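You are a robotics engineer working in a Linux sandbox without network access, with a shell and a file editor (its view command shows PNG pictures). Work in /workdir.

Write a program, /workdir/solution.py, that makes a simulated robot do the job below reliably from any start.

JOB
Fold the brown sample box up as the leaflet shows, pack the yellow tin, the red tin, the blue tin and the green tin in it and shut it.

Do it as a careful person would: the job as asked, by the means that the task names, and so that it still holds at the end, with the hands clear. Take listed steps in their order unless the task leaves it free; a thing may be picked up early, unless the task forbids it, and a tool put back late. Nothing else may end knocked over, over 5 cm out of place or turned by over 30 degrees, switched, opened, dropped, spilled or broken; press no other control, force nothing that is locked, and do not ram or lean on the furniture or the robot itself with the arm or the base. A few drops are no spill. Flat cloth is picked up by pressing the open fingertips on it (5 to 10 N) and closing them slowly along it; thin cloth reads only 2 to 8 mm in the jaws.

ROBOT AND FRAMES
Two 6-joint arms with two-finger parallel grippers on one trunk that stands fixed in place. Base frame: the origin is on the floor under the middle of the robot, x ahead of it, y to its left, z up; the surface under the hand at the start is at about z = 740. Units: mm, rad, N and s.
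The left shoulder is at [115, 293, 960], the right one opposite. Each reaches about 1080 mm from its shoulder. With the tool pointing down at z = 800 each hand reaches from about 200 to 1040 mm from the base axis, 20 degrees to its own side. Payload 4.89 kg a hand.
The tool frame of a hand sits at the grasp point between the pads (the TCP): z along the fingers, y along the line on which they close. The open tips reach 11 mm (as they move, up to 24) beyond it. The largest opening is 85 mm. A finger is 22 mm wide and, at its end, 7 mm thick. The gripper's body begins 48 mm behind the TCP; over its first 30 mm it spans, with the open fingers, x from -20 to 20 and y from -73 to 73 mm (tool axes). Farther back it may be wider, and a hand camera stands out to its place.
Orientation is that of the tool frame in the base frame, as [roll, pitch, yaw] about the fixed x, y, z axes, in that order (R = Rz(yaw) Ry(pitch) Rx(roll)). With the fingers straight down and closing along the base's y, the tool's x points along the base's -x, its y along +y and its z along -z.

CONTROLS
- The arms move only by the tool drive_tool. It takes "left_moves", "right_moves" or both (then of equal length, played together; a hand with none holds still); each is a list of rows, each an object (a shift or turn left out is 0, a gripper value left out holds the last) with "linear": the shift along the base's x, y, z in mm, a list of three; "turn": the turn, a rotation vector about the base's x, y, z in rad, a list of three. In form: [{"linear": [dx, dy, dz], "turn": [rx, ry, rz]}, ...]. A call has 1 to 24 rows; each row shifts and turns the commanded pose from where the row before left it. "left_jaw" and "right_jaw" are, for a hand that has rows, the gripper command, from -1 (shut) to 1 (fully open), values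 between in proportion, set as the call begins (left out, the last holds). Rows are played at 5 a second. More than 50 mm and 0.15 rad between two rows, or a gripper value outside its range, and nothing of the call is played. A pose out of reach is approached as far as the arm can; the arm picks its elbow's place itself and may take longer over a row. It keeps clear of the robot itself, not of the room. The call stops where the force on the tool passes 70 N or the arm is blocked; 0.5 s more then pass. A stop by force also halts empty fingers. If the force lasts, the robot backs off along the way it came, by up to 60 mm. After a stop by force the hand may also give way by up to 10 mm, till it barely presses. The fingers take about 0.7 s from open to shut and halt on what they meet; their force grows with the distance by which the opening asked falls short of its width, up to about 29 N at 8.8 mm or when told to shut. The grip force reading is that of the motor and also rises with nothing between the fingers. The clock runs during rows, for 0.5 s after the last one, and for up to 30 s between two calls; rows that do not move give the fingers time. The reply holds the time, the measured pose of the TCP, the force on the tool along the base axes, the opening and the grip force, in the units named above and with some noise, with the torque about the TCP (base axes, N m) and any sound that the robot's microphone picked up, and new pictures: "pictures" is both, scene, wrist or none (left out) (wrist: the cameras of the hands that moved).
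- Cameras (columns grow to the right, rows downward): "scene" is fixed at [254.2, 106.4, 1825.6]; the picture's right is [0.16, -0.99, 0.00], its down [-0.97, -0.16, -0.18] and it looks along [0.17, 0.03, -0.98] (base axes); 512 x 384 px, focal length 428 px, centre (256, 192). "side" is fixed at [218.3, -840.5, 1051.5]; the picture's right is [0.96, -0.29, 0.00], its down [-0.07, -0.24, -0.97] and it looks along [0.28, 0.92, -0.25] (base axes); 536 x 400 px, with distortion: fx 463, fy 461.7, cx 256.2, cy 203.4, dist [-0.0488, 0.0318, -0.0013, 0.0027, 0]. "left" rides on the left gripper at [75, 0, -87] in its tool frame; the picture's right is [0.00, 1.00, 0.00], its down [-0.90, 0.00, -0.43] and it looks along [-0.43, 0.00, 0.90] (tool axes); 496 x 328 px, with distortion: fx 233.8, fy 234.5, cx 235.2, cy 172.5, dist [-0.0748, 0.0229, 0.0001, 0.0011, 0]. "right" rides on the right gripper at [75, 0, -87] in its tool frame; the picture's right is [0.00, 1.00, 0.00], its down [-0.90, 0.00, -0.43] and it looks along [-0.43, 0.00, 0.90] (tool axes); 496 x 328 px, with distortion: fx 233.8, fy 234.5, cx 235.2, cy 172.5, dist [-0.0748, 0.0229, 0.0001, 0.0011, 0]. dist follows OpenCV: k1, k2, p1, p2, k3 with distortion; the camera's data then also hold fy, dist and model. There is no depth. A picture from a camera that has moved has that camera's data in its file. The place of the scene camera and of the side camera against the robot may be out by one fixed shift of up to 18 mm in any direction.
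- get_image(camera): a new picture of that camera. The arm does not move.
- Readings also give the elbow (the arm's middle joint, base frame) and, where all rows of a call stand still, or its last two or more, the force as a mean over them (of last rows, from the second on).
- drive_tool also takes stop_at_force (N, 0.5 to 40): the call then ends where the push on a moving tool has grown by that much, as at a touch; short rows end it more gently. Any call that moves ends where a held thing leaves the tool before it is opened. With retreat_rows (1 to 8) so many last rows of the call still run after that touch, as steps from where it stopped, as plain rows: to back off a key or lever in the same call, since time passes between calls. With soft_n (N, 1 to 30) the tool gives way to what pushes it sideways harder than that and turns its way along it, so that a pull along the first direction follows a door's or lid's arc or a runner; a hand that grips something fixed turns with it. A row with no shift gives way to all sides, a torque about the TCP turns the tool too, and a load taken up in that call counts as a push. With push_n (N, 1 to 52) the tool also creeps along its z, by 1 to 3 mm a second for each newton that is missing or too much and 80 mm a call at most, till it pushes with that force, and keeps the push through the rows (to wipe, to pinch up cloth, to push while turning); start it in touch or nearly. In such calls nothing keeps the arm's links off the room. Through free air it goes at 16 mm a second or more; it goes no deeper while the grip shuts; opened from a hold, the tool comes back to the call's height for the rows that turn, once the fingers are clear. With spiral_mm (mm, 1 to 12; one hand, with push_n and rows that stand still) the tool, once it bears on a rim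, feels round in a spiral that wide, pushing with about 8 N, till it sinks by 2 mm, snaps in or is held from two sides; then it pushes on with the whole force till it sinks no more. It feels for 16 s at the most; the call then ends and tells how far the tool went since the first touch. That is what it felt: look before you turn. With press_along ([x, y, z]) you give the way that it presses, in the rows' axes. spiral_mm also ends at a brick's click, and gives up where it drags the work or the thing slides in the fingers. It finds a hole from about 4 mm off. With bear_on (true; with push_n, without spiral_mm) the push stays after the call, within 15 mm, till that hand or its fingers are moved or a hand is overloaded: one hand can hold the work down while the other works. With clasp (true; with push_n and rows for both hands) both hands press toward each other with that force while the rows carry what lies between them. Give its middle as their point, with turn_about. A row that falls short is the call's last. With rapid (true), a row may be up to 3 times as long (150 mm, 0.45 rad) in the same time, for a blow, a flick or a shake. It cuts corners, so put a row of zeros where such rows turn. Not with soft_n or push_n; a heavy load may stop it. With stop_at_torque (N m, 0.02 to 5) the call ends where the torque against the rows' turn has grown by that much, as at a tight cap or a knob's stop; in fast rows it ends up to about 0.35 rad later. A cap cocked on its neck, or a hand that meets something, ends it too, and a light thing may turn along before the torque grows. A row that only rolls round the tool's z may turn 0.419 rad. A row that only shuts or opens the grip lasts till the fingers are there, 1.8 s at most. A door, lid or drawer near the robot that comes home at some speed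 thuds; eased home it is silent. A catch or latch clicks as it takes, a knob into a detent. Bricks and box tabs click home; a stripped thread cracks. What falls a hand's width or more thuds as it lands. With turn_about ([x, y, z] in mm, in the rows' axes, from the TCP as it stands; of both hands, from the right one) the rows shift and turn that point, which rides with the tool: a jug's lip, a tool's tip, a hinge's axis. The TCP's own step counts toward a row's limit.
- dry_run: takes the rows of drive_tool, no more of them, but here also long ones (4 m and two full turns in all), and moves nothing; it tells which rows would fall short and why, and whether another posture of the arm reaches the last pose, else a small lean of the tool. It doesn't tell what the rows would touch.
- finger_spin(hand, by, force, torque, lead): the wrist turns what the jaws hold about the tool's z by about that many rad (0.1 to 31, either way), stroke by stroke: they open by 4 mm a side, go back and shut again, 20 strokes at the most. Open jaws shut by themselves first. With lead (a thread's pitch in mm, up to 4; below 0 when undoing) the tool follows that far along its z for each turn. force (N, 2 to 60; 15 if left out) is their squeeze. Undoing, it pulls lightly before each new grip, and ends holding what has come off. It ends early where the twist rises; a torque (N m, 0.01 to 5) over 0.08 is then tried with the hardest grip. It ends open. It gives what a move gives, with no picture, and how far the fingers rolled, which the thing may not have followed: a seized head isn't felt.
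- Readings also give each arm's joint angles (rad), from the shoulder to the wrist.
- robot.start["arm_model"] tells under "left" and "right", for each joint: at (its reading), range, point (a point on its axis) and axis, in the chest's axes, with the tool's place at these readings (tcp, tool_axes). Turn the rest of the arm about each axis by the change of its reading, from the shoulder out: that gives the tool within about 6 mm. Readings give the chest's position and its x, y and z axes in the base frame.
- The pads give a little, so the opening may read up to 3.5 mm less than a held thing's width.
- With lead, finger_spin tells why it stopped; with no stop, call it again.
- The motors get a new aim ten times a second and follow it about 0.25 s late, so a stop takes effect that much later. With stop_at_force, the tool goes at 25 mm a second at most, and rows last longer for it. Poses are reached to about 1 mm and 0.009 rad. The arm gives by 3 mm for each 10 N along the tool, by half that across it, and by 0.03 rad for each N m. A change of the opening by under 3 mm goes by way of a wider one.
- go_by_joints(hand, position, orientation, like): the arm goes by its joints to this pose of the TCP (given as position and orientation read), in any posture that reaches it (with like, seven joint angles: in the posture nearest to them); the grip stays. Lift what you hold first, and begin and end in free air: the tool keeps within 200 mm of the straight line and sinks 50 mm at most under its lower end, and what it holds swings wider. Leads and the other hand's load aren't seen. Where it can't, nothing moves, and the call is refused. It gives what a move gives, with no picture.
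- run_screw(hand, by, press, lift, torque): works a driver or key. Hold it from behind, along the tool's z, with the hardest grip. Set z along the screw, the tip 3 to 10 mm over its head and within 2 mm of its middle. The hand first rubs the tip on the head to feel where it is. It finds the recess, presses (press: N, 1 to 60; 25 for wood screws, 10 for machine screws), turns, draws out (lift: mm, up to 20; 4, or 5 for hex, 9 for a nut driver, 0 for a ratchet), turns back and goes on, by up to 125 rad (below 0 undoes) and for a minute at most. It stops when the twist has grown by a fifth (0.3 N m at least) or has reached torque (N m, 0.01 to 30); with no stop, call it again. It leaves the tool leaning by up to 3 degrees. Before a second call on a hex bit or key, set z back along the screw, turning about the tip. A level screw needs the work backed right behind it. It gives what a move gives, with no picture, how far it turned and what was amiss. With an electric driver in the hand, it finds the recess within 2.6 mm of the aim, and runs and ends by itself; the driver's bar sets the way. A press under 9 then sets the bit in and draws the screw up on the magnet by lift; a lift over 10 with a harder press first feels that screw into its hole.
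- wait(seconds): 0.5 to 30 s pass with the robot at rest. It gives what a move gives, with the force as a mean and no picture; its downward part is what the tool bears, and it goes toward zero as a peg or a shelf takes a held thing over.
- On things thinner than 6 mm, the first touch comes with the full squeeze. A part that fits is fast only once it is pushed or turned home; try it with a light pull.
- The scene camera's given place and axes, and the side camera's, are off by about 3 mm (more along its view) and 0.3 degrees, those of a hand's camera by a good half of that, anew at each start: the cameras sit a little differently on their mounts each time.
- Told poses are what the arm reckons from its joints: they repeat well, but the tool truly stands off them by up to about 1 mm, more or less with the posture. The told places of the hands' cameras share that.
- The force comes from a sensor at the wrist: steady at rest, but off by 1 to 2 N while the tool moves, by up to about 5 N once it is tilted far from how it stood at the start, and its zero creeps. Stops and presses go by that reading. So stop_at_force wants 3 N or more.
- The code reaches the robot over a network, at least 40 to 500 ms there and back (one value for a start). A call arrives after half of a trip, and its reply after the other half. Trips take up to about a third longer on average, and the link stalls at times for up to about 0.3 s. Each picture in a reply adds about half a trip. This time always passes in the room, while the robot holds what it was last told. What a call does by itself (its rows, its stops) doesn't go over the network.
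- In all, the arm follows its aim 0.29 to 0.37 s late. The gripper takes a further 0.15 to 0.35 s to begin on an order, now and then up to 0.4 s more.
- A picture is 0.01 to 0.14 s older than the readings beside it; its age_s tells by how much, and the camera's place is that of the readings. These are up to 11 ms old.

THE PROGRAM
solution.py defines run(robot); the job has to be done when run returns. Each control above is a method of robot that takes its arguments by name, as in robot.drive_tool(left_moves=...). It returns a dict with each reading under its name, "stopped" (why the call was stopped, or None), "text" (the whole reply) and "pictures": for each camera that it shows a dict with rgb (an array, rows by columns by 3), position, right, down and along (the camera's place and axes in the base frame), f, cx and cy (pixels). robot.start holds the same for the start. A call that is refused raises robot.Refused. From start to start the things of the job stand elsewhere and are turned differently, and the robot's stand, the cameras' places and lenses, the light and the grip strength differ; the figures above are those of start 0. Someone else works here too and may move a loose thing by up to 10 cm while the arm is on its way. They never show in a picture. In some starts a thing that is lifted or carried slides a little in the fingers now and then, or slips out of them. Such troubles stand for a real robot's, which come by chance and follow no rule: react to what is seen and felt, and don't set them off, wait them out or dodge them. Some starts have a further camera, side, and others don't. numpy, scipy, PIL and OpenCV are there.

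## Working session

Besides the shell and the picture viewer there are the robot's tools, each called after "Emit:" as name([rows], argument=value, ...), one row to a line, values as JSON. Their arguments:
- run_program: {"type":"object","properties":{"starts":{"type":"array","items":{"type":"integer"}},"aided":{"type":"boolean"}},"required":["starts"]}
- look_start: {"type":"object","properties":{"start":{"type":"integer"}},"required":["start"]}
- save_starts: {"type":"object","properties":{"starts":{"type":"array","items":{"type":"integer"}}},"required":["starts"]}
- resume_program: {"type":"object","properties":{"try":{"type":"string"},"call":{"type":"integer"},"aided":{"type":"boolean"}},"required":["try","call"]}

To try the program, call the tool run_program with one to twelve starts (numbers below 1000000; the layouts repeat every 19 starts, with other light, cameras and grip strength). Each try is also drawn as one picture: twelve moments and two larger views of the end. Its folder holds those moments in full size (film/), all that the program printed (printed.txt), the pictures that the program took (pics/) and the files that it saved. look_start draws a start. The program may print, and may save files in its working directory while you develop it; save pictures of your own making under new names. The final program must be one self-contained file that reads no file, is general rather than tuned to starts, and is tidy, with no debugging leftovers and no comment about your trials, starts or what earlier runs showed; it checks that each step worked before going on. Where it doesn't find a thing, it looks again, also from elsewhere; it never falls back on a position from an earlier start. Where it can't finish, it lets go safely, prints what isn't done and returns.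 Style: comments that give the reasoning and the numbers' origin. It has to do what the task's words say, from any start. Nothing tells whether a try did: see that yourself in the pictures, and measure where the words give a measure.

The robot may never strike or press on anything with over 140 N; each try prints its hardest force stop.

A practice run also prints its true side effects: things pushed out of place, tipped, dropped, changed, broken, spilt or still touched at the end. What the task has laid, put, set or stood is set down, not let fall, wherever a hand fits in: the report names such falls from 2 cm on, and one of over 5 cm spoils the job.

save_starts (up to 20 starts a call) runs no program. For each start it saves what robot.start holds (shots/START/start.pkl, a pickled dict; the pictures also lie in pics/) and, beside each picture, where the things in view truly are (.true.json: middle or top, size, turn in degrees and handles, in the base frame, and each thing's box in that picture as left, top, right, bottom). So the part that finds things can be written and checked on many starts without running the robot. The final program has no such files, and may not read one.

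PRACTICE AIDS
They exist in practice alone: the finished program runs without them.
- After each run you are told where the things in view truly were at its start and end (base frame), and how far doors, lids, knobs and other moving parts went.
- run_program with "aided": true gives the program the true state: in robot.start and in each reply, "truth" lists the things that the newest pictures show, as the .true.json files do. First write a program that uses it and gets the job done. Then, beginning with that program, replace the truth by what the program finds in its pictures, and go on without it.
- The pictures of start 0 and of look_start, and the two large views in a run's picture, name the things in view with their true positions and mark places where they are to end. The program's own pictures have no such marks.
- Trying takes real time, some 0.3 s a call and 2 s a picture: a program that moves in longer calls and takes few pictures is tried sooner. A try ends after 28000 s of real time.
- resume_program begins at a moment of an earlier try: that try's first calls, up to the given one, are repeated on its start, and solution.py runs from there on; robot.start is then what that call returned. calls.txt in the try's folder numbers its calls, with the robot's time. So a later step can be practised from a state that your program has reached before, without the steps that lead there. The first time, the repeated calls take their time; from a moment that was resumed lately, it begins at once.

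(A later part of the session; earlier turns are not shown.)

```bash
cd /workdir && sed -n 1,330p sol/e_job.py
```

```text
# ---------------------------------------------------------------- the job

class Stage:
    """What a part of the job needs of the box's place, in the box frame.

    spots are (X, Y, free radius) on the mat; left and right are the (X, Y) over which those wrists work.
    """

    def __init__(self, angles, spots, left, right):
        self.angles, self.spots, self.work = angles, spots, {'left': left, 'right': right}

    def margin(self, job, places, angle):
        """By how many mm the tightest need is met, with the box's origin at each of the places."""
        def at(x, y):
            return places + (rz(angle) @ [x, y, 0])[:2]

        return np.min([job.mat.room(at(x, y)) - radius for x, y, radius in self.spots]
                      + [hand.reach(at(x, y)) for hand in job.hands for x, y in self.work[hand.name]], 0)

    def best_frame(self, job):
        """The box's present frame if that will do, else a near one with room to spare."""
        here = job.box.origin[:2]
        if self.angles[0] - 2 <= job.box.angle <= self.angles[-1] + 2 and self.margin(job, here, job.box.angle) > 3:
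            return job.box
        places = np.mgrid[330:680:5, -400:100:5].reshape(2, -1).T.astype(float)
        scores = np.array([np.minimum(self.margin(job, places, a), 25) - 0.02 * np.linalg.norm(places - here, axis=1)
                           for a in self.angles])
        a, k = np.unravel_index(scores.argmax(), scores.shape)
        return Frame(*places[k], self.angles[a])


# The fingers come down some 20 beyond each free edge, and lie low in front of the front wall to roll it.
FRONT_STAGE = Stage((-10, -5, 0, 5, 10),
                    [(s * x, y, r) for s in (1, -1) for x, y, r in
                     [(150, 0, 25), (132, 126, 10), (0, 195, 25), (40, 250, 10), (121, -223, 5), (66, -285, 5)]],
                    left=[(-150, -25), (87, 118), (-87, 118), (0, 195), (87, 0)], right=[(150, 25), (47, 0), (0, -225)])
# Turned a little to the left, the box keeps the right wrist out of line with its elbow when the tool lies level.
BACK_STAGE = Stage((5, 10),
                   [(s * x, y, r) for s in (1, -1) for x, y, r in
                    [(86, 69, 20), (0, 110, 10), (140, -183, 25), (0, -305, 25), (40, -390, 5)]] + [(165, -183, 10)],
                   left=[(-140, -183), (-60, -183), (48, 65), (-48, 65)], right=[(-87, -113), (140, -183), (0, -330), (0, 65)])

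FROM_AFAR = turn([0, 1, 0], 45) @ tool(90)  # the right hand's wrist leans out over the far side
FRONT_WALL = 65.5  # Y of the middle of the finished front wall, which is 9.5 thick
SLOTS = [(32, -26), (-32, -26), (32, 21), (-32, 21)]  # for the tins: clear of where the wings and the flap come down
TIN_GRIP = 34, 44  # what the jaws read on a tin, which is 40 across


class Job(Arms):
    def __init__(self, robot):
        super().__init__(robot)
        self.hands = (self.left, self.right)
        self.folds, self.tipped = dict.fromkeys(PANELS, 0.0), False  # the card's state, as last seen
        self.mounts = {}  # how far each camera sits off its told place
        self.mat = None
        self.packed = set()

    # ------------------------------------------------------------ looking

    def picture(self, camera):
        return Picture(self.robot.get_image(camera=camera)['pictures'][camera], camera, self.mounts.get(camera, (0, 0, 0)))

    def survey(self):
        """Finds the blank, the cameras' true places and the free part of the mat."""
        pictures = self.search()
        # Seen from opposite sides, a camera's error moves the blank opposite ways, so both can be worked out.
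        close = []
        for hand in self.hands:
            for yaw in (-90 * hand.side, 90 * hand.side):
                hand.travel(self.box.out([0, -56, 0]) * [1, 1, 0] + [0, -30 * sin(yaw), 190], tool(yaw), 190, 85, BASE)
                close.append(self.picture(hand.name))
            self.stand_by(hand, away=400)
        fits = [self.fit([picture]) for picture in close]
        self.box = fits[-1].frame
        if max(fit.frame.gap(self.box) for fit in fits) > 14:
            raise Trouble('the blank was moved while it was being measured')
        fit = Fit(close, self.box, {}, cameras=('left', 'right'))
        if not fit.good(self.box):
            raise Trouble('the blank is not seen clearly')
        self.box, self.mounts = fit.frame, fit.mounts
        scene = self.picture('scene')
        self.mounts['scene'] = scene.axes @ (self.box.origin - self.fit([scene]).frame.origin)
        pictures = [Picture(p.data, p.name, self.mounts[p.name]) for p in [scene] + pictures + close]
        self.mat = Mat(pictures, self.box, card_shape({}))

    def search(self):
        """Seeks the box all over the bench and at any turn, with the hands aside. Gives the pictures taken."""
        self.drive({hand: hand.route(np.array([470, y, 300]), tool(), 300, BASE) for hand, y in zip(self.hands, (280, -520))}, rest=1)
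        pictures = [self.picture(camera) for camera in ('scene', 'left', 'right')]
        shape = card_shape(self.folds, self.tipped)
        for picture in pictures:
            frame = search_box(picture, shape, Frame(480, -150, 0), np.array([260, 420]), np.arange(0, 360, 4))
            fit = Fit([picture], frame, self.folds, self.tipped)
            if fit.hits > 40 and fit.share > 0.55:
                self.box = fit.frame
                return pictures
        raise Trouble('the box is not to be seen')

    def fit(self, pictures, creases=()):
        """The best fit of the box where it was, or up to 120 mm from there, and lying either way."""
        fits = []
        for tipped in [self.tipped] + [not self.tipped] * int(self.folds['back wall'] > 15 and not self.packed):
            found = search_box(pictures[0], card_shape(self.folds, tipped), self.box, 120, np.arange(-30, 31, 3))
            for frame in (self.box, found):
                folds = dict(self.folds)
                for name in creases:
                    folds[name] = search_fold(pictures, frame, folds, tipped, name)
                fits.append(Fit(pictures, frame, folds, tipped, creases))
        return max(fits, key=lambda fit: fit.hits * fit.share * (1.2 if fit is fits[0] else 1))

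    def look(self, hand, *creases):
        """Finds the box and the named creases' angles with a hand's camera. Tells how far the box was off."""
        pictures = [self.picture(hand.name)]
        fit = self.fit(pictures, creases)
        if not fit.good(self.box):
            hand.shift(z=120, rest=2)
            pictures.insert(0, self.picture(hand.name))
            hand.shift(z=-120)
            fit = self.fit(pictures, creases)
        if not fit.good(self.box):
            raise Lost('the box is not seen where it was')
        gap = fit.frame.gap(self.box)
        self.box, self.folds, self.tipped = fit.frame, fit.folds, fit.tipped
        return gap

    def view(self, hand, *creases, x=0):
        """Looks at the box from the hand's own end, where the other hand and the raised panels hide least."""
        toward = self.toward(hand)
        y, z = {1: (-110, 190), -1: (-270, 150)}[toward] if self.tipped else (85 * toward, max(130, self.over()))
        hand.travel(np.array([x, y, z]), tool(-90 * toward), self.over())
        return self.look(hand, *creases)

    # ------------------------------------------------------------ getting about

    def toward(self, hand):
        """1 if the box's front is toward the hand's arm, else -1."""
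        return hand.side * (1 if abs(self.box.angle) < 90 else -1)

    def over(self):
        """A height at which the fingertips clear the card."""
        return max(80, max(corners[:, 2].max() for corners in card_shape(self.folds, self.tipped)) + 30)

    def stand_by(self, *hands, away=250):
        for hand in hands:
            hand.lift_off()
        height = max(150, self.over())
        self.drive({hand: hand.route(np.array([470, self.box.y + hand.side * away, height]), tool(-90 * hand.side), height, BASE)
                    for hand in hands})

    def let_go(self):
        """Frees both hands from whatever they were doing and takes them out of the way."""
        for hand in self.hands:
            if not hand.pressing:
                hand.sync()
                if hand.jaw == 0 and hand.read('width') > TIN_GRIP[0]:  # a tin is set down first
                    hand.shift(z=8 - hand.tip()[2], step=4, stop_at_force=6)
                if hand.jaw < 8:
                    hand.open(min(hand.read('width') + 14, 85))
        for hand in sorted(self.hands, key=lambda hand: bool(hand.pressing)):
            hand.lift_off()
            hand.shift(z=max(self.over() - hand.tip()[2], 0), step=20)
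        self.stand_by(*self.hands)

    def hold(self, holder, spot, axes, *creases):
        """Holds the card to the mat at a spot, while the other hand's camera tells where it lies."""
        worker = self.other(holder)
        if holder.pressing == spot and f'{holder.name}_still pressing with' in self.reply:
            return
        self.stand_by(*self.hands)
        for _ in range(3):
            holder.travel(np.array([*spot, 70]), axes, self.over(), width=25)
            if self.view(worker, *creases) < 25:
                break
            self.stand_by(worker)
        holder.move([(np.array([*spot, 20]), axes)], step=25, rest=2)
        holder.press(spot, 30)  # on the mat (friction 0.35) this holds well against the 10 N of prying
        if self.look(worker, *creases) > 15:
            raise Trouble('the box was moved as the hand came down')

    def take_wall(self, hand, spot, axes, least, most):
        """Pinches a standing wall from above."""
        for _ in range(3):
            hand.travel(np.array([*spot, max(110, self.over())]), axes, self.over(), width=36)
            if self.look(hand) < 25:
                break
        hand.move([(np.array([*spot, z]), axes) for z in (62, 16)], step=25)
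        hand.pinch(least, most, 'wall')

    def place_box(self, stage, spot, yaw, least, most):
        """Takes the box by a standing wall to a place that suits the stage."""
        for _ in range(3):
            goal = stage.best_frame(self)
            if goal.gap(self.box) < 12:
                return
            swing = wrap(goal.angle - self.box.angle)
            grip = np.array([*spot, 16])

            def ease(choice):
                hand, yaw = choice
                start, end = self.box.out(grip), goal.out(grip)
                first = wrap(yaw + self.box.angle, hand.mid_yaw(start))
                return min(hand.reach(start), hand.reach(end), 3 * (170 - abs(first - hand.mid_yaw(start))),
                           3 * (170 - abs(first + swing - hand.mid_yaw(end))))

            hand, grip_yaw = max([(hand, y) for hand in self.hands for y in (yaw, yaw + 180)], key=ease)
            # A small turn is made with the card gliding on the mat. A big one needs more room than there is between
            # the leaflet and the robot's bench, so it is made above them, over the widest part of the mat.
            aloft = abs(swing) > 60
            self.stand_by(*self.hands, away=450 if aloft else 300)
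            self.take_wall(hand, spot, tool(grip_yaw), least, most)
            middle = np.array([0, -56, 0])
            start, end = (np.array([*frame.out(middle)[:2], self.box.angle + a]) for frame, a in ((self.box, 0), (goal, swing)))
            legs = [start] + [np.array([*self.mat.widest, a]) for a in (start[2], end[2]) if aloft] + [end]
            frames = [Frame(*step).shifted(*-middle[:2]) for a, b in zip(legs, legs[1:])
                      for step in np.linspace(a, b, 2 + int(abs(b[2] - a[2]) / 6))]
            lift = 190 if aloft else 3
            try:
                self.drive({hand: [hand.poses([(grip + lift * UP, tool(grip_yaw))], frame=frame)[0] for frame in frames]}, step=20)
                self.box = goal
            finally:
                hand.shift(z=-lift, step=12, rest=2)
            hand.open(36)
            hand.shift(z=self.over() + 20, step=30, rest=1)
            self.look(hand)
        raise Trouble('the box does not get to a place with room to fold it')

    # ------------------------------------------------------------ folding

    def first_side(self):
        """The side that is best folded where the blank lies: there must be mat beside it, within a hand's reach."""
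        def ease(s):
            edge = self.box.out([s * 150, 0, 0])
            return min(self.mat.room(edge), max(hand.reach(edge) for hand in self.hands) / 2)

        return max((1, -1), key=ease)

    def fold_side(self, s):
        """Leaflet step 2. Card springs back by some 55 degrees, less the longer it is held."""
        side = 'side', s
        worker = max(self.hands, key=lambda hand: hand.reach(self.box.out([s * 150, 0, 0])))
        holder = self.other(worker)
        toward = self.toward(holder)
        self.hold(holder, (-20 * s, 42 * toward), tool(-90 * toward, 45 * toward), side)
        flap = Flap(worker, (s * 86.5, 25 * toward), (s, 0), 48, tool(0 if abs(self.box.angle) < 90 else 180))
        worker.travel(*flap.point(56, 40), self.over(), width=30)
        if self.folds[side] < 24:
            flap.pry(self.folds[side], 62)
        self.folds[side] = 84
        flap.fold(148, 33, 10, -30 * toward)  # any farther and the ears, lying on the flat walls, would be bent back
        self.folds.update({('front ear', s): -3, ('back ear', s): -3})
        self.view(worker, side)
        if self.folds[side] < 80:  # on a side that leans out, the ear stands in the inner wall's way
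            raise Trouble('the side does not stand upright')

    def fold_ear(self, hand, end, s):
        """Pinches an ear near its tip and rolls it round its upright crease, far enough past square to stay there."""
        ear = ('front ear' if end > 0 else 'back ear'), s
        radius = 52 if end > 0 else 47
        start = self.folds[ear] if self.folds[ear] > 20 else 0

        def point(angle, z=16, out=0):
            return (np.array([s * (87.5 + out - radius * sin(angle)), end * (66 + radius * cos(angle)), z]),
                    tool(s * end * (angle - 90)))

        hand.travel(*point(start, 65, 5), self.over(), width=40)
        hand.move([point(start, 16, 5)], step=25)
        hand.jaw = hand.width = 0.0
        hand.move([point(start, 16, 5), point(start)], rest=4)
        hand.check_grip(1, 7, 'ear')
        self.folds[ear] = 86
        hand.move([point(a) for a in np.arange(163, start, -8)[::-1]], rest=10)
        hand.check_grip(1, 7, 'ear')
        hand.move([point(a) for a in np.linspace(155, 86, 10)])
        hand.open(20)
        self.view(hand, ear)
        if self.folds[ear] < 65:
            raise Trouble('the ear does not stay in')

    def fold_front_ear(self, s):
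        """Leaflet step 3."""
        self.hold(self.right, (0, -40), tool(90, -45), ('front ear', s))
        self.fold_ear(self.left, 1, s)

    def raise_front_wall(self):
        """Leaflet step 4. A push would only bend the inner wall, so that is pinched and carries the front wall up."""
        hand = self.left
        self.hold(self.right, (0, -40), tool(90, -45), 'front wall')
        if self.folds['front wall'] > 30:
            return
        flap = Flap(hand, (0, 121), (0, 1), 49, tool(-90))
        hand.travel(*flap.point(57, 40), self.over(), width=10)
        flap.pry(self.folds['inner wall'], 50)  # leaves the edge some 12 mm over the mat

        def point(wall, inner, out=0, up=0):
            """22 along the inner wall, for the front wall's and the inner wall's slopes."""
            return (np.array([0, 69 + flap.length - 49 + 52 * cos(wall) + 22 * cos(inner) + out,
                              2.2 + 52 * sin(wall) + 22 * sin(inner) + up]), tool(0, 90 - inner))

        hand.shift(z=50)
        hand.move([point(0, 45, 32, 50)], width=30)
        hand.move([point(0, 45, 32), point(0, 45)], step=15)
        hand.pinch(1, 7, 'inner wall')
        self.folds.update({'front wall': 44, 'wall top': 6, 'inner wall': 11})
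        hand.move([point(a, 45 + 0.65 * a) for a in range(5, 90, 6)], step=10, rest=4)
        hand.move([point(a, a + 18) for a in range(80, 45, -8)], step=10)
        hand.move([point(48, 66)] * 3 + [point(48, 66, 18, 42)], width=40, step=20)
        self.view(hand, 'front wall')
        if self.folds['front wall'] < 30:
            raise Trouble('the front wall does not stay up')

    def crease_wall_top(self):
        """Leaflet step 5 needs two creases that lie 7 apart. Left to itself the inner one would take most of the bend,
        and the outer one would spring the tabs out again. So the outer one is made first, with the inner one between the pads.
        """
        hand = self.left
        self.hold(self.right, (0, -40), tool(90, -45), 'front wall')

        def point(wall, bend, out=3):
            """out from the outer crease, for the front wall's slope and the bend there."""
            return (np.array([0, 69 + 48.4 * cos(wall) + out * cos(wall + bend), CARD / 2 + 48.4 * sin(wall) + out * sin(wall + bend)]),
                    tool(0, 90 - wall - bend))

        wall, bend = self.folds['front wall'], self.folds['wall top'] + self.folds['inner wall']
        hand.travel(*point(wall, bend, 75), self.over(), width=26)
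        hand.move([point(wall, bend)], step=20)
        hand.pinch(1, 7, 'inner wall')
        self.folds.update({'wall top': 52, 'inner wall': 14})
        hand.move([point(*station) for station in np.linspace((wall, bend), (30, 112), 14)])
```

```bash
cd /workdir && sed -n 330,650p sol/e_job.py
```

```text
        hand.move([point(*station) for station in np.linspace((wall, bend), (30, 112), 14)])
        self.wait(5)
        hand.move([point(*station) for station in np.linspace((30, 112), (wall, 60), 8)])
        hand.open(26)
        hand.move([point(wall, 64, 75)], step=25)
        self.view(hand, 'wall top')
        if self.folds['wall top'] < 35:
            raise Trouble('the wall top is not creased')

    def roll_inner_wall(self):
        """Leaflet step 5. One finger backs the front wall; the other rolls the inner wall over the ears and down."""
        hand = self.left
        self.hold(self.right, (0, -40), tool(90, -45), 'front wall', 'inner wall')
        if self.clicks >= 2 and self.folds['front wall'] > 80:
            return
        self.clicks = 0

        def go(jaw, stations, **options):
            """A station is Y and z of the outer fingertip, the tool's lean and the opening that the jaws will have."""
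            hand.jaw = hand.width = jaw
            self.drive({hand: [hand.poses([(np.array([0, y, z]), tool(0, lean))], (0, width / 2), width=width)[0]
                               for y, z, lean, width in stations]}, **options)

        hand.travel(np.array([0, 170, 120]), tool(0, 35), self.over(), width=60)
        go(60, [(190, 50, 60, 60)])
        go(60, [(165, 14, 60, 60), (120, 14, 60, 60), (85, 26, 60, 60), (70, 33, 60, 60), (70, 33, 58, 46)], step=8)
        go(46, [(70, 33, 58, 46), (70, 33, 52, 46), (70, 33, 46, 34)], rest=2)
        go(34, [(70, 32, lean, 34) for lean in (44, 37, 30, 23)], step=6, rest=2)
        go(34, [(70, 30, lean, 34) for lean in (15, 7, 0)] + [(70, 22, 0, 34)], step=6, rest=2)
        go(24, [(70, 20, 0, 26), (70, 15, 0, 24)], rest=3)
        self.folds.update({'front wall': 47, 'wall top': 35, 'inner wall': 62})  # where it springs to if it does not latch
        # The tabs drag on the floor on their way to the slots. Rising as they squeeze, the fingers take the load off them.
        for _ in range(4):
            hand.move([(np.array([0, FRONT_WALL, z]), tool()) for z in (13, 13, 14, 15, 16, 17, 18, 19)], width=0, rest=2)
            if hand.read('width') < 11.5:
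                break
            hand.open(24)
        try:
            hand.check_grip(7, 11.5, 'doubled front wall')
            self.latch_tabs()
        except Trouble:
            hand.open(85)  # the walls spring apart, and would cling between half-open jaws
            raise
        self.folds.update({'front wall': 90, 'wall top': 88, 'inner wall': 92})
        for s in (1, -1):
            self.folds.update({('side', s): 90, ('front ear', s): 90})
        hand.shift(z=60, step=25)
        self.view(hand)

    def latch_tabs(self):
        """While the left hand keeps the tabs over their slots, with a grip that lets them slide, the right presses on the wall's top."""
        presser = self.right
        self.left.jaw = 6.5
        self.left.move([(np.array([0, FRONT_WALL, 15]), tool())], rest=2)
        presser.lift_off()
        presser.move([(np.array([0, -80, 90]), tool(90, -45))], width=0)
        presser.move([(np.array(tip), FROM_AFAR) for tip in ((110, -40, 90), (100, 64, 90), (56, 64, 76))], step=30, rest=1)
        presser.touch(24, 'top of the front wall')
        presser.shift(z=-4, step=2, rest=2)
        while self.clicks < 2 and presser.force()[2] < 50 and presser.tip()[2] > 49:
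            presser.shift(z=-2, rest=2)
        if self.clicks >= 2:  # the tabs click 1 mm deep in their slots; free of the grip, they sink the rest of the way
            self.left.open(30)
            presser.shift(z=-np.clip((30 - presser.force()[2]) / 3.3, 0, 6), step=2, rest=3)
        presser.move([(np.array([x, y, 90]), FROM_AFAR) for x, y in ((70, 64), (110, 40), (110, -80))], step=30)
        self.stand_by(presser)
        if self.clicks < 2:
            raise Trouble('the tabs have not clicked into their slots')

    def fold_back_ear(self, s):
        """Leaflet step 6. The left hand holds the front wall at the corner that is out of the right hand's way."""
        self.stand_by(self.right)
        self.take_wall(self.left, (-48 * s, FRONT_WALL), tool(), 7, 12)
        self.view(self.right, ('back ear', s))
        self.fold_ear(self.right, -1, s)
        self.left.open(30)
        self.left.shift(z=70, step=30)

    def wall_point(self, angle, up=0):
        """The grip on the front wall with the floor tipped up by the angle."""
        return BACK_CREASE + rx(angle) @ [0, 69 + FRONT_WALL, 14.7 + up], tool(0, -angle)

    def fold_back_wall(self):
        """Leaflet step 7. Tipping the tray upright creases the back wall while the mat keeps the lid straight."""
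        hand = self.right
        self.stand_by(*self.hands, away=300)
        self.take_wall(hand, (0, FRONT_WALL), tool(), 7, 12)
        hand.move([self.wall_point(a) for a in np.linspace(5, 93, 16)], rest=10)
        hand.check_grip(7, 12, 'front wall')
        # The crease springs back to about 36 degrees. Let go there, the box stays on its lid, ready for the wings.
        hand.move([self.wall_point(a) for a in np.linspace(85, 36, 8)], rest=1)
        self.folds['back wall'], self.tipped = 36, True
        hand.open(34)
        hand.move([self.wall_point(36, 70)], step=25)
        self.view(hand, 'back wall')
        if not self.tipped or self.folds['back wall'] < 22:
            raise Trouble('the back wall is not creased')

    def hold_lid(self, holder, crease):
        if holder is self.left:  # leaning less, to stay over the tipped tray
            self.hold(holder, (0, -160), tool(90, 30), crease)
        else:
            self.hold(holder, (40, -200), tool(90, -45), crease)

    def fold_wing(self, s):
        """Leaflet step 8. A wing has to lean in a little, or it would land on the side as the lid shuts."""
        wing = 'wing', s
        worker = self.right if s > 0 else self.left
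        self.hold_lid(self.other(worker), wing)
        yaw = worker.possible_yaw(180, [s * 100, -190, 0])  # the camera on the far side, clear of the other arm
        flap = Flap(worker, (s * 82, -183), (s, 0), 39.5, tool(yaw))
        worker.travel(*flap.point(48, 40), self.over(), width=10)
        if self.folds[wing] < 24:
            flap.pry(self.folds[wing], 62)
        self.folds[wing] = 97
        flap.fold(180, 29, 2, -20 if s > 0 else 0)
        self.view(worker, wing)
        if self.folds[wing] < 88:
            raise Trouble('the wing does not stay in')

    def fold_flap(self):
        """Leaflet step 9. Only the flap's spring against the front wall keeps the lid shut, so it is not overbent."""
        self.hold_lid(self.left, 'flap')
        flap = Flap(self.right, (0, -245), (0, -1), 40, tool(90))
        self.right.travel(*flap.point(48, 40), self.over(), width=10)
        if self.folds['flap'] < 24:
            flap.pry(self.folds['flap'], 62)
        self.folds['flap'] = 60
        flap.fold(114, 29, 0.5, 0)
        self.view(self.right, 'flap')
        if self.folds['flap'] < 45:
            raise Trouble('the flap does not stay in')

    def right_tray(self):
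        """Sets the tray down on its floor again."""
        hand = self.left
        self.stand_by(*self.hands, away=330)
        self.view(hand, 'back wall')
        if self.tipped:
            angle = self.folds['back wall']
            hand.travel(*self.wall_point(angle, 75), self.over() + 20, width=36)
            hand.move([self.wall_point(angle, 5)], step=25)
            hand.jaw = hand.width = 0.0
            hand.move([self.wall_point(a) for a in np.linspace(angle, 0, 7)], rest=2)
            hand.check_grip(7, 12, 'front wall')
            self.tipped = False
            hand.open(30)
            self.view(hand)
        if self.tipped:
            raise Trouble('the tray does not stay on its floor')

    # ------------------------------------------------------------ packing

    def tins_in(self, picture, middle, half):
        """The places of the tins that the picture shows near middle."""
        found = {colour: find_tin(picture, colour, middle, half) for colour in TIN_HUES}
        return {colour: place for colour, (score, place) in found.items() if score > 0.82}

    def seek_tin(self, colour):
        """Where a tin is: asks the scene camera, then the left hand's camera from several places along the mat."""
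        hand = self.left
        for y in (None, 250, 50, -150, 400):
            if y is not None:
                hand.travel(np.array([430, y, 260]), tool(), 260, frame=BASE)
            tins = self.tins_in(self.picture('scene' if y is None else 'left'), np.array([480, -50]), np.array([320, 520]))
            if colour in tins:
                return tins[colour]
        raise Trouble(f'the {colour} tin is not to be seen')

    def tin_grip(self, place, others):
        """The tool's axes and lean for a tin: clear of other tins and the tray's walls, and leaning out near the arm's foot."""
        out = place[:2] - self.left.foot
        lean = np.degrees(np.arcsin(np.clip((350 - np.linalg.norm(out)) / 260, 0, 0.4)))  # the wrist is 260 from the tips

        def room(yaw):
            """Up to the 16 that a finger needs round its middle."""
            fingers = [place + side * rz(yaw)[:, 1] for side in (-34, 34)]
            return min([np.linalg.norm(finger - other) - 20 for finger in fingers for other in others]
                       + [abs(max(np.abs(self.box.into(finger)[:2]) - [86, 65])) - 3 for finger in fingers] + [16])

        yaw = max(heading(out) + np.array([0, -15, 15, -30, 30, -45, 45, -60, 60, -75, 75, -90]), key=room)
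        return rz(yaw - self.box.angle + 90) @ tool(-90, -lean), lean

    def take_tin(self, colour):
        """Grips a tin. Gives the fingertips' height and the tool's lean."""
        hand = self.left
        place = self.seek_tin(colour)
        for _ in range(3):
            hand.travel(self.box.into(place) + 100 * UP, self.tin_grip(place, [])[0], self.over(), width=56)
            tins = self.tins_in(self.picture('left'), place, 150)
            if colour not in tins:
                raise Trouble(f'the {colour} tin is not where it was seen')
            place, expected = tins.pop(colour), place
            if np.linalg.norm(place - expected) < 25:
                break
        axes, lean = self.tin_grip(place, tins.values())
        low = 11 + 11 * sin(lean)
        at = self.box.into(place)
        hand.move([(at + z * UP, axes) for z in (66, 34)], step=25, rest=1)
        if hand.move([(at + low * UP, axes)], step=5, stop_at_force=8) and hand.tip()[2] > low + 5:
            raise Trouble(f'the fingers came down on something beside the {colour} tin')
        hand.pinch(*TIN_GRIP, f'{colour} tin')
        return low, lean

    def pack_tin(self, colour, slot):
        hand = self.left
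        if colour not in self.packed:
            low, lean = self.take_tin(colour)
            hand.travel(np.array([*slot, low + 58]), tool(-90, -lean), low + 58)  # the tin's bottom clears the walls by 10
            hand.shift(z=-44, step=20, rest=2)
            hand.check_grip(*TIN_GRIP, f'{colour} tin')
            hand.touch(24, "box's floor")
            hand.check_grip(*TIN_GRIP, f'{colour} tin')
            self.packed.add(colour)
            hand.open(50)
            hand.shift(z=90, step=30)
        self.view(hand)
        place = self.tins_in(self.picture('left'), self.box.origin, 130).get(colour)
        if place is None or np.abs(self.box.into(place)[:2] - slot).max() > 12:
            self.packed.remove(colour)
            raise Trouble(f'the {colour} tin does not stand in its place in the box')

    # ------------------------------------------------------------ shutting

    def shut_lid(self):
        """Leaflet step 10. The right hand's open jaws take back wall and lid round together; the left tucks the flap in."""
        front, back = self.left, self.right
        self.stand_by(back, away=330)
        self.view(front)
        leaning = tool(-90, 45)
        front.travel(np.array([0, FRONT_WALL - 7.8, 68]), leaning, 110, width=60)
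        front.press('front wall', 22)

        def upper(place, pitch=35):
            return back.poses([(place, tool(0, pitch - 90))], (0, 42.5))[0]

        def lower(pitch):
            """The lower fingertip against the upright back wall; the upper one, 85 away, rides on the lid."""
            return back.poses([(np.array([0, -70.3, 29]), tool(0, pitch - 90))], (0, -42.5))[0]

        def tuck(y, z):
            return front.poses([(np.array([0, y, z]), leaning)], (-11, 0))[0]

        back.travel(np.array([0, -284, 135]), tool(0, -55), self.over(), width=85)
        self.drive({back: [upper(np.array([0, -240, 95]))]})
        sweep = (30, 165), (37, 160), (45, 155), (55, 148), (65, 140), (75, 132), (85, 124), (90, 119)
        self.drive({back: [upper(BACK_CREASE + rx(-a) @ [0, -r, -CARD / 2]) for a, r in sweep]}, step=12, rest=2)
        lid_crease = BACK_CREASE + 48 * UP
        self.drive({back: [upper(lid_crease + rx(a) @ [0, 70, CARD / 2]) for a in range(84, 44, -6)] + [lower(35), lower(40)]},
                   step=10, rest=2)
        self.folds.update({'back wall': 90, 'lid': 90, 'flap': 88})
        front.lift_off()
        front.move([(np.array([0, 115, 70]), leaning)])
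        self.drive({back: [lower(pitch) for pitch in (44, 48, 52)]}, rest=2)
        self.drive({front: [tuck(100, 95), tuck(72, 85), tuck(60, 76), tuck(54, 70)]}, step=8, rest=2)
        self.drive({back: [lower(pitch) for pitch in (54, 56, 58, 60, 62)],
                    front: [tuck(54, 70), tuck(54, 69), tuck(54, 68), tuck(55, 68), tuck(57, 68)]}, rest=2)
        self.drive({front: [tuck(110, 90)]})
        self.drive({back: [lower(pitch) for pitch in (66, 69, 72, 74, 75)]}, rest=3)
        back.shift(y=-70, z=110)
        self.stand_by(back)
        # Seen at a slant, a gaping lid shows against the mat beyond the box.
        self.view(front, 'lid', 'back wall', x=max((-70, 70), key=lambda x: self.mat.room(self.box.out([-2 * x, 30, 0]))))
        if self.folds['back wall'] + self.folds['lid'] < 174:
            raise Trouble('the lid is not shut')

    # ------------------------------------------------------------ the whole

    def steps(self):
        yield 'find the blank', self.survey
        first = self.first_side()
        yield 'fold the first side up', lambda: self.fold_side(first)
        yield 'make room for the front', lambda: self.place_box(FRONT_STAGE, (88 * first, -30), 90, 1, 7)
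        yield 'fold the second side up', lambda: self.fold_side(-first)
        yield 'fold the near front ear in', lambda: self.fold_front_ear(-1)
        yield 'fold the far front ear in', lambda: self.fold_front_ear(1)
        yield 'fold the front wall up', self.raise_front_wall
        yield 'crease the wall top', self.crease_wall_top
        yield 'roll the inner wall over', self.roll_inner_wall
        yield 'make room for the back', lambda: self.place_box(BACK_STAGE, (0, FRONT_WALL), 0, 7, 12)
        yield 'fold the far back ear in', lambda: self.fold_back_ear(1)
        yield 'fold the near back ear in', lambda: self.fold_back_ear(-1)
        yield 'fold the back wall up', self.fold_back_wall
        yield 'fold the near wing in', lambda: self.fold_wing(-1)
        yield 'fold the far wing in', lambda: self.fold_wing(1)
        yield 'fold the flap in', self.fold_flap
        yield 'set the tray down', self.right_tray
        for colour, slot in zip(TIN_HUES, SLOTS):
            yield f'pack the {colour} tin', lambda: self.pack_tin(colour, slot)
        yield 'shut the lid', self.shut_lid

    def attempt(self, name, step):
        for _ in range(4):
            try:
                step()
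                return True
            except (Trouble, self.robot.Refused) as trouble:
                print(f'Trying to {name}: {trouble}')
                try:
                    self.let_go()
                    if isinstance(trouble, Lost):
                        self.search()
                except (Trouble, self.robot.Refused) as trouble:
                    print(f'Letting go: {trouble}')
        return False


def run(robot):
    job = Job(robot)
    for name, step in job.steps():
        if not job.attempt(name, step):
            print(f'Not done: could not {name}, and so did none of the steps after it.')
            return
    job.stand_by(*job.hands, away=300)
    print('The box is folded, packed and shut.')
```

```bash
cd /workdir && cat sol/z_dev.py mk lg lgs ed.py extra_lid.py; ./lgs 38 15 21 21
```

```text
# ---- development wrapper (not part of the final program)
import inspect, pickle, base64, builtins, traceback, time as _time
np.set_printoptions(precision=1, suppress=True, linewidth=200)
_log = open('log.txt', 'w')
def log(*a): _log.write(' '.join(str(x) for x in a) + '\n'); _log.flush()
def print(*a): log('!!', *a); builtins.print(*a)
SHORT={'left side':'S+','right side':'S-','left front ear':'fe+','right front ear':'fe-','front wall':'FW','wall top':'WT','inner wall':'IW','left back ear':'be+','right back ear':'be-','back wall':'BW','lid':'Lid','left lid wing':'w+','right lid wing':'w-','lid flap':'Fl'}
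def short(k): return {'side':'S','front ear':'fe','back ear':'be','wing':'w'}[k[0]]+'+-'[k[1]<0] if isinstance(k,tuple) else SHORT.get(k,SHORT.get('lid '+k))
class Spy:
    def __init__(s, robot): s.r=robot; s.start=robot.start; s.Refused=robot.Refused; s.n=0; s.job=None; s.T={}; s.t=0
    def where(s):
        f=[x for x in inspect.stack(0)[2:] if x.function not in('drive','move','shift','<lambda>','attempt','run','<module>','wait','picture','<listcomp>','go')]
        return '/'.join('%s:%d'%(x.function,x.lineno) if k==0 else x.function for k,x in enumerate(f[:2]))
    def truth(s,r):
        T=r.get('truth')
        if not T: return
        for t in (T['things'] if isinstance(T,dict) else T): s.T[t['name'].replace('brown sample box ','')]=dict(t,at=s.n)
    def told(s):
        o=[]; b=s.T.get('brown sample box')
        if b and b['at']>=s.n-1:
            c=np.array(b['centre']); 
            if b['tilt']>5: c=c-rz(b['yaw']+180)@(BACK_CREASE+rx(b['tilt'])@[0,69,0])
            o.append('err %s %.0f tilt %s;'%(s.job.box.into(c)[:2],wrap(b['yaw']+180-s.job.box.angle),b['tilt']))
        return ' '.join(o+['%s %.0f'%(v,s.T[k]['now']) for k,v in SHORT.items() if k in s.T and s.T[k]['at']>=s.n-1 and abs(s.T[k]['now'])>.7])
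    def drive_tool(s,**k):
        s.n+=1; r=s.r.drive_tool(**k); j=s.job; j.reply=r; s.t=r['time']
        hs=[h for h in j.hands if h.name+'_moves' in k]
        snd=[l for l in r['text'].split('\n') if not l.startswith(('left','right','chest','time','stopped','stops so')) or 'out of reach' in l]
        st=str(r['stopped'] or '')
        log('#%d t%.0f %s'%(s.n,r['time'],s.where()),*['|%s %s F%s w%.1f'%(h.name[0],h.tip(),h.force().round().astype(int),h.read('width')) for h in hs],*['o%s'%h.force().round().astype(int) for h in j.hands if h not in hs and h.pressing],
            ('touch' if 'changed by' in st else 'left-tool' if 'held thing' in st else 'STOP '+st[:200]) if st else '',' '.join(snd)[:250])
        return r
    def wait(s,**k): s.n+=1; r=s.r.wait(**k); s.t=r['time']; return r
    def get_image(s,**k):
        s.n+=1; r=s.r.get_image(**k); s.truth(r); s.t=r.get('time',s.t); return r
    def side(s,tag=''):
        if 'side' in s.start['pictures'] or RESUME:
            try: s.get_image(camera='side'); log('  T #%d'%s.n,tag,s.told())
            except Exception as e: log('no side',e)
_fit=Job.fit
def fit(self,pictures,creases=()):
    f=_fit(self,pictures,creases); old=self.box; self.box=f.frame; sp=self.robot
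    log('  L #%d %s'%(sp.n,pictures[0].name),'(%.1f %.1f %.1f) gap %.1f n%d %.2f'%(f.frame.x,f.frame.y,f.frame.angle,f.frame.gap(old),f.hits,f.share),'' if f.good(old) else 'BAD','tipped'*f.tipped,*['%s=%.0f~%.0f'%(short(c),f.folds[c],f.doubt[c]) for c in creases],'| T',sp.told())
    pickle.dump(dict(pics=[(p.data,p.name,self.mounts.get(p.name,(0,0,0))) for p in pictures],box=(old.x,old.y,old.angle),folds=self.folds,tipped=self.tipped,creases=creases,T=sp.T),open('look%03d.pkl'%sp.n,'wb'))
    self.box=old
    return f
Job.fit=fit
_tins=Job.tins_in
def tins_in(self,picture,middle,half):
    t=_tins(self,picture,middle,half); sp=self.robot
    log('  tins #%d %s'%(sp.n,picture.name),*['%s %s err %s'%(c,self.box.into(p)[:2],(np.array(sp.T[c+' tin']['centre'])-p) if c+' tin' in sp.T else '') for c,p in t.items()])
    return t
Job.tins_in=tins_in
def run(robot):
    sp=Spy(robot); job=Job(sp); sp.job=job; skip=0
    if RESUME:
        st=pickle.loads(base64.b64decode(RESUME)); skip=st['k']; job.box=Frame(*st['box']); job.mat=Mat.__new__(Mat); job.mat.distance=cv2.imdecode(st['mat'],0)-60.; job.mat.widest=st['widest']
        for a in('folds','tipped','mounts','packed'): setattr(job,a,st[a])
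        for h in job.hands: h.pose,h.jaw,h.width,h.pressing,h.zero=st[h.name]
        job.first_side=lambda:st['first']
    first=[0]; fs=job.first_side
    def first_side(): first[0]=fs(); return first[0]
    job.first_side=first_side
    try:
        for k,(name,step) in enumerate(job.steps()):
            if k<skip: continue
            if k>=STOP: break
            log('== %d %s (call %d, t %.0f)'%(k,name,sp.n,sp.t))
            if job.mat is not None:
                st=dict(k=k,first=first[0],box=(job.box.x,job.box.y,job.box.angle),mat=cv2.imencode('.png',np.clip(job.mat.distance+60,0,255).astype(np.uint8))[1],widest=job.mat.widest,**{a:getattr(job,a) for a in('folds','tipped','mounts','packed')},**{h.name:(h.pose,h.jaw,h.width,h.pressing,h.zero) for h in job.hands})
                pickle.dump(st,open('state%02d.pkl'%k,'wb'))
            if k==1: log('mounts',job.mounts,'widest',job.mat.widest)
            ok=job.attempt(name,step)
            if SIDE and k>0 or not ok: sp.side()
            if not ok: print('Not done:',name); return
        job.stand_by(*job.hands,away=300); print('done' if STOP>30 else 'stopped early')
    except Exception:
        print(traceback.format_exc())
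#!/bin/bash
# mk final | mk dev [STOP] [SIDE] [statefile]
cd /workdir
if [ $1 = final ]; then cat sol/[a-e]_*.py > solution.py; else
cat sol/[a-e]_*.py sol/z_dev.py > solution.py
echo "STOP=${2:-99}; SIDE=${3:-0}" >> solution.py
if [ -n "$4" ]; then echo "RESUME='$(base64 -w0 $4)'" >> solution.py; else echo "RESUME=None" >> solution.py; fi
[ -f extra.py ] && cat extra.py >> solution.py
fi
python -c "import ast;ast.parse(open('solution.py').read())"; wc -l solution.py
#!/bin/bash
# lg RUN START [from-step to-step]
cd /workdir; f=$(ls -d runs/$(printf %03d $1)_start$2)/log.txt
awk -v a=${3:-0} -v b=${4:-99} '/^==/{k=$2} k>=a&&k<=b' $f | sed 's/  */ /g; s/\[ /[/g; s/ \]/]/g; s/\. /  /g; s/\.\]/]/g; s/  */ /g'
#!/bin/bash
# compact log: lgs RUN START from to
./lg "$@" | sed -E 's/ t[0-9]+ / /; s/\/_run_code//; s/roll_inner_wall/roll/g; s/latch_tabs/latch/g; s/crease_wall_top/cwt/g; s/ o\[[-0-9 ]+\]//' | grep -v "travel\|stand_by" | awk '/^ A/{printf " ||%s",$0;next}{printf "\n%s",$0}' | cut -c1-170; echo
def rep(f,*pairs):
    p='/workdir/sol/'+f; s=open(p).read()
    for a,b in zip(pairs[::2],pairs[1::2]):
        assert s.count(a)==1,(s.count(a),a); s=s.replace(a,b)
    open(p,'w').write(s)
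def between(f,a,b,new):
    p='/workdir/sol/'+f; s=open(p).read(); assert s.count(a)==1,(s.count(a),a); i=s.index(a); j=s.index(b,i+len(a)) if b else len(s)
    open(p,'w').write(s[:i]+new+s[j:])
_drive=Arms.drive
def drive(self,*a,**k):
    r=_drive(self,*a,**k); fn=[f.function for f in inspect.stack(0)]
    if 'shut_lid' in fn and not any(f in fn for f in('travel','stand_by','hold','press')):
        sp=self.robot; sp.get_image(camera='scene'); sp.get_image(camera='side'); t=sp.told(); log('    A #%d'%sp.n,t[:t.find(';')],t[t.find('be'):] if 'be' in t else t)
    return r
Arms.drive=drive
def attempt(self,name,step):
    try: step(); return True
    except Trouble as t: print(t)
Job.attempt=attempt

== 21 shut the lid (call 0, t 0)
 L #3 left (407.3 -59.4 6.6) gap 1.7 n115 0.99 | T err [0.5 -1.7] -1 tilt 0; S+ 90 S- 89 fe+ 90 fe- 90 FW 89 WT 88 IW 91 Lid -1 w+ 98 Fl 59
#5 touch:538/press |l [0.1 57.8 59.1] F[0 0 1] w60.5 touch 
#6 press:545/shut_lid |l [0.4 57.8 58.6] F[-1 0 21] w61.2 
#8 shut_lid:1197 |r [0.3 -264.7 59.7] F[-2 -1 -3] w85.1  || A #10 err [0.5 -1.7] -1 tilt 0 be- 89 Lid -1 w+ 98 w- 98 Fl 59
#11 shut_lid:1199 |r [0.1 -94.7 85] F[-1 -1 -3] w85.1  || A #13 err [0.5 -1.7] -1 tilt 0 be+ 90 be- 90 BW 89 Lid 5 w+ 98 w- 98 Fl 59
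#14 shut_lid:1201 |r [0.6 -43.5 61.5] F[-1 -2 -2] w85.1  || A #16 err [0.5 -1.7] -1 tilt 0 be+ 90 be- 90 BW 90 Lid 51 w+ 98 w- 98 Fl 59
#17 lift_off:552/shut_lid |l [0.4 58 64.4] F[0 0 0] w60.5 left-tool 
#18 lift_off:552/shut_lid |l [-0.1 58 82.5] F[1 0 -1] w60.5  || A #20 err [0.6 -0.7] -1 tilt 0 be+ 90 be- 90 BW 90 Lid 50 w+ 98 w- 98 Fl 59 || A #22 err [0.6 -0.7] -1 til
#23 shut_lid:1205 |l [0.6 114.7 70.1] F[0 0 -1] w60.5  || A #25 err [-0.4 -0.6] -1 tilt 0 be+ 90 be- 90 BW 90 Lid 50 w+ 98 w- 98 Fl 59
#26 shut_lid:1206 |r [0.4 -37.2 55.2] F[-1 -1 -1] w85.1  || A #28 err [-0.8 4.5] -1 tilt 0 be+ 90 be- 90 BW 90 Lid 62 w+ 98 w- 98 Fl 59
#29 shut_lid:1207 |l [0.4 61.7 62.6] F[-1 1 1] w60.5  || A #31 err [-0.3 0.4] -1 tilt 0 be+ 90 be- 90 BW 85 Lid 71 w+ 98 w- 98 Fl 100
#32 shut_lid:1208 |l [0.5 64.4 59.9] F[0 3 -2] w60.5 |r [1.5 -34 50.4] F[-2 -3 2] w86.0  || A #34 err [0.7 0.3] 0 tilt 0 be+ 90 be- 90 BW 86 Lid 79 w+ 98 w- 98 Fl 93
#35 shut_lid:1210 |l [-0.1 116.9 82.2] F[0 0 -1] w60.5  || A #37 err [0.1 3.4] -1 tilt 0 be+ 89 be- 89 BW 86 Lid 80 w+ 98 w- 97 Fl 93
#38 shut_lid:1211 |r [1.1 -30.1 40.1] F[0 0 0] w85.1  || A #40 err [0.2 4.4] -1 tilt 0 be+ 90 be- 89 BW 88 Lid 92 w+ 98 w- 97 Fl 88
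#41 shut_lid:1212 |r [0.6 -99.9 150.1] F[-1 1 -2] w85.1  || A #43 err [0.2 4.4] -1 tilt 0 be+ 90 be- 89 BW 88 Lid 92 w- 97 Fl 88
 L #46 left (405.9 -54.2 6.8) gap 5.8 n190 1.00 Lid=98~15 BW=87~0 | T err [1 -0.9] -1 tilt 0; S+ 90 S- 89 fe+ 90 FW 89 WT 88 IW 91 be+ 90 be- 89 BW 88 Lid 92 w+ 98 w- 97 
!! done
```

```bash
cd /workdir && ./lgs 35 15 21 21; ./lgs 35 3 21 21; ./lgs 35 1 21 21 | head -30; ls runs
```

```text
== 21 shut the lid (call 363, t 770)
 L #366 left (407.0 -59.6 6.3) gap 0.8 n118 0.99 | T err [0.8 -1.5] -0 tilt 0; S+ 90 S- 89 fe+ 90 fe- 90 FW 89 WT 88 IW 91 Lid -1 w+ 98 Fl 59
#368 touch:536/press |l [-0.6 58.4 59.2] F[0 0 0] w60.5 touch 
#369 press:543/shut_lid |l [-0.3 58.4 58.5] F[-1 0 21] w61.6 
#371 shut_lid:1195 |r [0.1 -264.2 60.7] F[-2 -1 -3] w85.1 
#372 shut_lid:1197 |r [-0.2 -95 85.9] F[-2 -1 -3] w85.1 
#373 shut_lid:1199 |r [-0.1 -43 61.8] F[-3 -4 -2] w85.1 
#374 lift_off:550/shut_lid |l [-0 57.9 63] F[0 0 -1] w60.5 left-tool 
#375 lift_off:550/shut_lid |l [-0.4 58.9 82.7] F[0 0 -2] w60.5 
#376 shut_lid:1203 |l [0.4 114.2 69.8] F[0 -1 -2] w60.5 
#377 shut_lid:1204 |r [-0.2 -36.4 56.1] F[-1 0 0] w85.1 
#378 shut_lid:1205 |l [0.2 61.1 61.9] F[0 2 -2] w60.5 
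#379 shut_lid:1206 |l [0.5 62.5 58.6] F[1 -3 -6] w60.5 |r [1.4 -34 60.3] F[-7 -5 25] w86.8 
#380 shut_lid:1208 |l [0.3 116.6 82] F[0 0 -1] w60.5 
#381 shut_lid:1209 |r [0.6 -29.3 43.6] F[-1 -1 5] w86.0 
#382 shut_lid:1210 |r [0.4 -99.2 149.7] F[0 0 -3] w85.1 
 L #385 left (405.5 -45.2 6.3) gap 14.5 n178 1.00 Lid=19~18 BW=63~9 | T err [1.4 -0.9] -0 tilt 0; S- 89 fe+ 90 fe- 90 FW 89 WT 88 IW 91 be- 89 Lid 44 w- 98 Fl 51
!! Trying to shut the lid: the lid is not shut
#386 let_go:784 |l [-70.1 69.6 208.9] F[2 2 -1] w60.5 
#387 let_go:784 |r [35.4 -269.3 207.9] F[0 0 -1] w85.1 
 L #391 left (405.9 -45.1 6.0) gap 1.2 n100 0.95 | T err [1 -1] -0 tilt 0; S- 89 fe+ 90 fe- 90 FW 89 WT 88 IW 91 Lid 44 w+ 98 w- 98 Fl 51
#393 touch:536/press |l [0.8 57.9 59.2] F[1 0 1] w60.5 touch 
#394 press:543/shut_lid |l [0.9 57.9 58.4] F[-2 0 23] w61.6 
#396 shut_lid:1195 |r [0.5 -264.9 60.7] F[-2 0 -3] w85.1 
#397 shut_lid:1197 |r [-0 -95.6 85.6] F[-2 -1 -3] w85.1 
#398 shut_lid:1199 |r [-0 -44.1 61.7] F[0 -3 -3] w85.1 
#399 lift_off:550/shut_lid |l [-0.2 58.4 63.6] F[0 0 0] w60.5 left-tool 
#400 lift_off:550/shut_lid |l [1 58.1 82] F[0 0 -1] w60.5 
#401 shut_lid:1203 |l [-0.5 114.8 70.7] F[0 -1 -1] w60.5 
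#402 shut_lid:1204 |r [-0.6 -37.6 56] F[-1 0 -2] w85.1 
#403 shut_lid:1205 |l [0.1 61.6 61.8] F[0 3 -3] w60.5 
#404 shut_lid:1206 |l [-0.5 65 60.2] F[0 3 -1] w60.5 |r [0.1 -34.3 50.1] F[-1 -2 1] w86.0 
#405 shut_lid:1208 |l [-0.8 117.4 82.6] F[0 1 -1] w60.5 
#406 shut_lid:1209 |r [-0.1 -29.5 40.6] F[-1 -1 0] w85.1 
#407 shut_lid:1210 |r [-0.8 -99.6 150.2] F[-1 -1 -2] w85.1 
 L #410 left (405.2 -38.4 6.1) gap 6.8 n189 1.00 Lid=98~15 BW=87~0 | T err [0.6 -1.7] -0 tilt 0; S- 89 fe+ 90 fe- 90 FW 89 WT 88 IW 91 be- 89 Lid 92 w- 97 Fl 88
!! done


== 21 shut the lid (call 369, t 861)
 L #372 left (534.2 -120.8 7.3) gap 0.4 n114 0.95 | T err [-2.2 0.1] -0 tilt 0; S+ 90 S- 89 fe+ 90 fe- 90 FW 89 WT 87 IW 92 Lid -1 w- 98 Fl 58
#374 touch:536/press |l [1 57.7 59.2] F[0 0 1] w60.4 touch 
#375 press:543/shut_lid |l [1.3 57.7 59] F[-2 0 21] w61.7 
#377 shut_lid:1195 |r [0.3 -263.9 60.4] F[3 0 -1] w85.1 
#378 shut_lid:1197 |r [-0.2 -95.2 86] F[3 -1 -1] w85.1 
#379 shut_lid:1199 |r [0.4 -43.8 61.9] F[2 -2 -1] w85.1 
#380 lift_off:550/shut_lid |l [0.6 57.5 65.4] F[0 1 0] w60.4 left-tool 
#381 lift_off:550/shut_lid |l [0.8 57 82.3] F[0 1 0] w60.4 
#382 shut_lid:1203 |l [0.6 115 69.9] F[0 0 0] w60.4 
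#383 shut_lid:1204 |r [0.7 -37.8 56.2] F[2 -1 0] w85.1 
#384 shut_lid:1205 |l [0.2 62.7 62] F[2 3 0] w60.4 
#385 shut_lid:1206 |l [0.5 65 59.1] F[2 1 -6] w60.1 |r [1.9 -35.9 60.4] F[-5 -7 25] w86.8 
#386 shut_lid:1208 |l [-0.1 118 81.9] F[0 1 -1] w60.4 
#387 shut_lid:1209 |r [1.3 -29.3 44] F[0 0 6] w86.1 
#388 shut_lid:1210 |r [0.8 -99.2 150.3] F[2 -1 -2] w85.1 
 L #391 left (532.4 -110.7 6.9) gap 11.3 n170 1.00 Lid=27~16 BW=68~8 | T err [-0.4 -0.3] 0 tilt 0; S- 89 fe+ 90 fe- 90 FW 89 WT 87 IW 92 be- 89 Lid 45 w- 98 Fl 49
!! Trying to shut the lid: the lid is not shut
#392 let_go:784 |l [-69.8 75.3 204.9] F[0 0 0] w60.4 
#393 let_go:784 |r [-92 -250.9 204.8] F[0 0 -1] w85.1 
 L #397 left (532.9 -110.8 6.7) gap 1.2 n90 0.88 | T err [-1 -0.1] 0 tilt 0; S+ 90 fe+ 90 fe- 90 FW 89 WT 87 IW 92 Lid 45 w+ 98 w- 98 Fl 49
#399 touch:536/press |l [-0.4 57.5 59.3] F[1 0 1] w60.4 touch 
#400 press:543/shut_lid |l [0.3 57.6 58.9] F[0 -1 22] w61.7 
#402 shut_lid:1195 |r [0.5 -264.7 60] F[2 0 -1] w85.1 
#403 shut_lid:1197 |r [-0.3 -94.5 85.5] F[3 0 -3] w85.1 
#404 shut_lid:1199 |r [0.6 -43.2 61.6] F[4 -1 -2] w85.1 
#405 lift_off:550/shut_lid |l [0.1 58 64.6] F[1 -1 0] w60.4 left-tool 
#406 lift_off:550/shut_lid |l [0 57.3 83.2] F[0 0 0] w60.4 
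#407 shut_lid:1203 |l [0 115.2 69.9] F[1 0 0] w60.4 
#408 shut_lid:1204 |r [0.6 -37.4 55.2] F[2 -1 0] w85.1 
#409 shut_lid:1205 |l [0 62.2 62.3] F[-1 2 0] w60.4 
#410 shut_lid:1206 |l [0.7 64.6 59.7] F[1 1 -2] w60.4 |r [1 -34.5 50.4] F[1 -1 2] w86.1 
#411 shut_lid:1208 |l [0.1 117.2 81.4] F[1 0 -1] w60.4 
#412 shut_lid:1209 |r [0.7 -30 40.9] F[1 0 1] w85.1 
#413 shut_lid:1210 |r [0.7 -100.4 150] F[1 0 -1] w85.1 
 L #416 left (532.3 -107.3 7.0) gap 4.3 n189 1.00 Lid=98~15 BW=87~0 | T err [-0.3 0.3] 0 tilt 0; S- 89 fe+ 90 fe- 90 FW 89 WT 88 IW 91 be- 89 Lid 92 w- 97 Fl 87
!! done


== 21 shut the lid (call 362, t 862)
 L #365 left (487.3 -143.7 5.6) gap 0.3 n116 0.99 | T err [0.6 -0.4] -1 tilt 0; S+ 91 S- 89 fe+ 90 fe- 90 FW 89 WT 86 IW 93 w- 98 Fl 60
#367 touch:536/press |l [0.4 57.7 59.4] F[0 0 1] w60.5 touch 
#368 press:543/shut_lid |l [1.1 59 58.3] F[0 -2 20] w69.8 
#370 shut_lid:1195 |r [0.5 -264.2 60.2] F[0 0 2] w85.2 
#371 shut_lid:1197 |r [0.6 -94.7 85.1] F[0 -1 2] w85.2 
#372 shut_lid:1199 |r [0.8 -43.5 61.4] F[1 -2 2] w85.2 
#373 lift_off:550/shut_lid |l [-0.1 58.3 63.7] F[0 0 0] w62.9 left-tool 
#374 lift_off:550/shut_lid |l [1.1 57 80.8] F[0 0 0] w60.1 
#375 shut_lid:1203 |l [0.2 114.5 70.1] F[0 0 0] w60.1 
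#376 shut_lid:1204 |r [1.2 -37.1 55.1] F[1 -1 2] w85.2 
#377 shut_lid:1205 |l [0.2 61.9 62.8] F[0 2 1] w60.1 
#378 shut_lid:1206 |l [0.6 65.1 59.8] F[0 2 -1] w60.1 |r [1.2 -33.6 50.7] F[0 -3 3] w85.9 
#379 shut_lid:1208 |l [-0.1 117.2 81.9] F[1 -1 0] w60.1 
#380 shut_lid:1209 |r [1 -29.4 40.5] F[0 1 2] w85.2 
#381 shut_lid:1210 |r [1.2 -99.4 150.1] F[0 1 0] w85.2 
 L #384 left (486.1 -139.7 6.0) gap 5.2 n187 1.00 Lid=98~15 BW=87~0 | T err [1.9 0.5] -0 tilt 0; S- 89 fe+ 90 fe- 90 FW 89 WT 88 IW 91 be- 89 Lid 92 w- 98 Fl 88
!! done

002_start0
003_start0
004_start0
005_start0
006_start0
007_start0
008_start0
009_start0
010_start0
011_start0
012_start0
013_start0
014_start0
015_start0
016_start0
017_start0
018_start0
019_start0
020_start0
021_start0
022_start0
023_start0
024_start0
025_start0
026_start0
027_start0
027_start19
028_start0
029_start0
030_start0
031_start0
031_start1
031_start15
031_start17
031_start2
031_start7
032_start1
032_start15
032_start21
032_start26
032_start29
032_start33
032_start36
032_start38
033_start38
034_start38
035_start1
035_start12
035_start15
035_start21
035_start26
035_start3
035_start33
035_start4
035_start5
035_start6
035_start8
035_start9
036_start1
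036_start4
037_start4
038_start15
```

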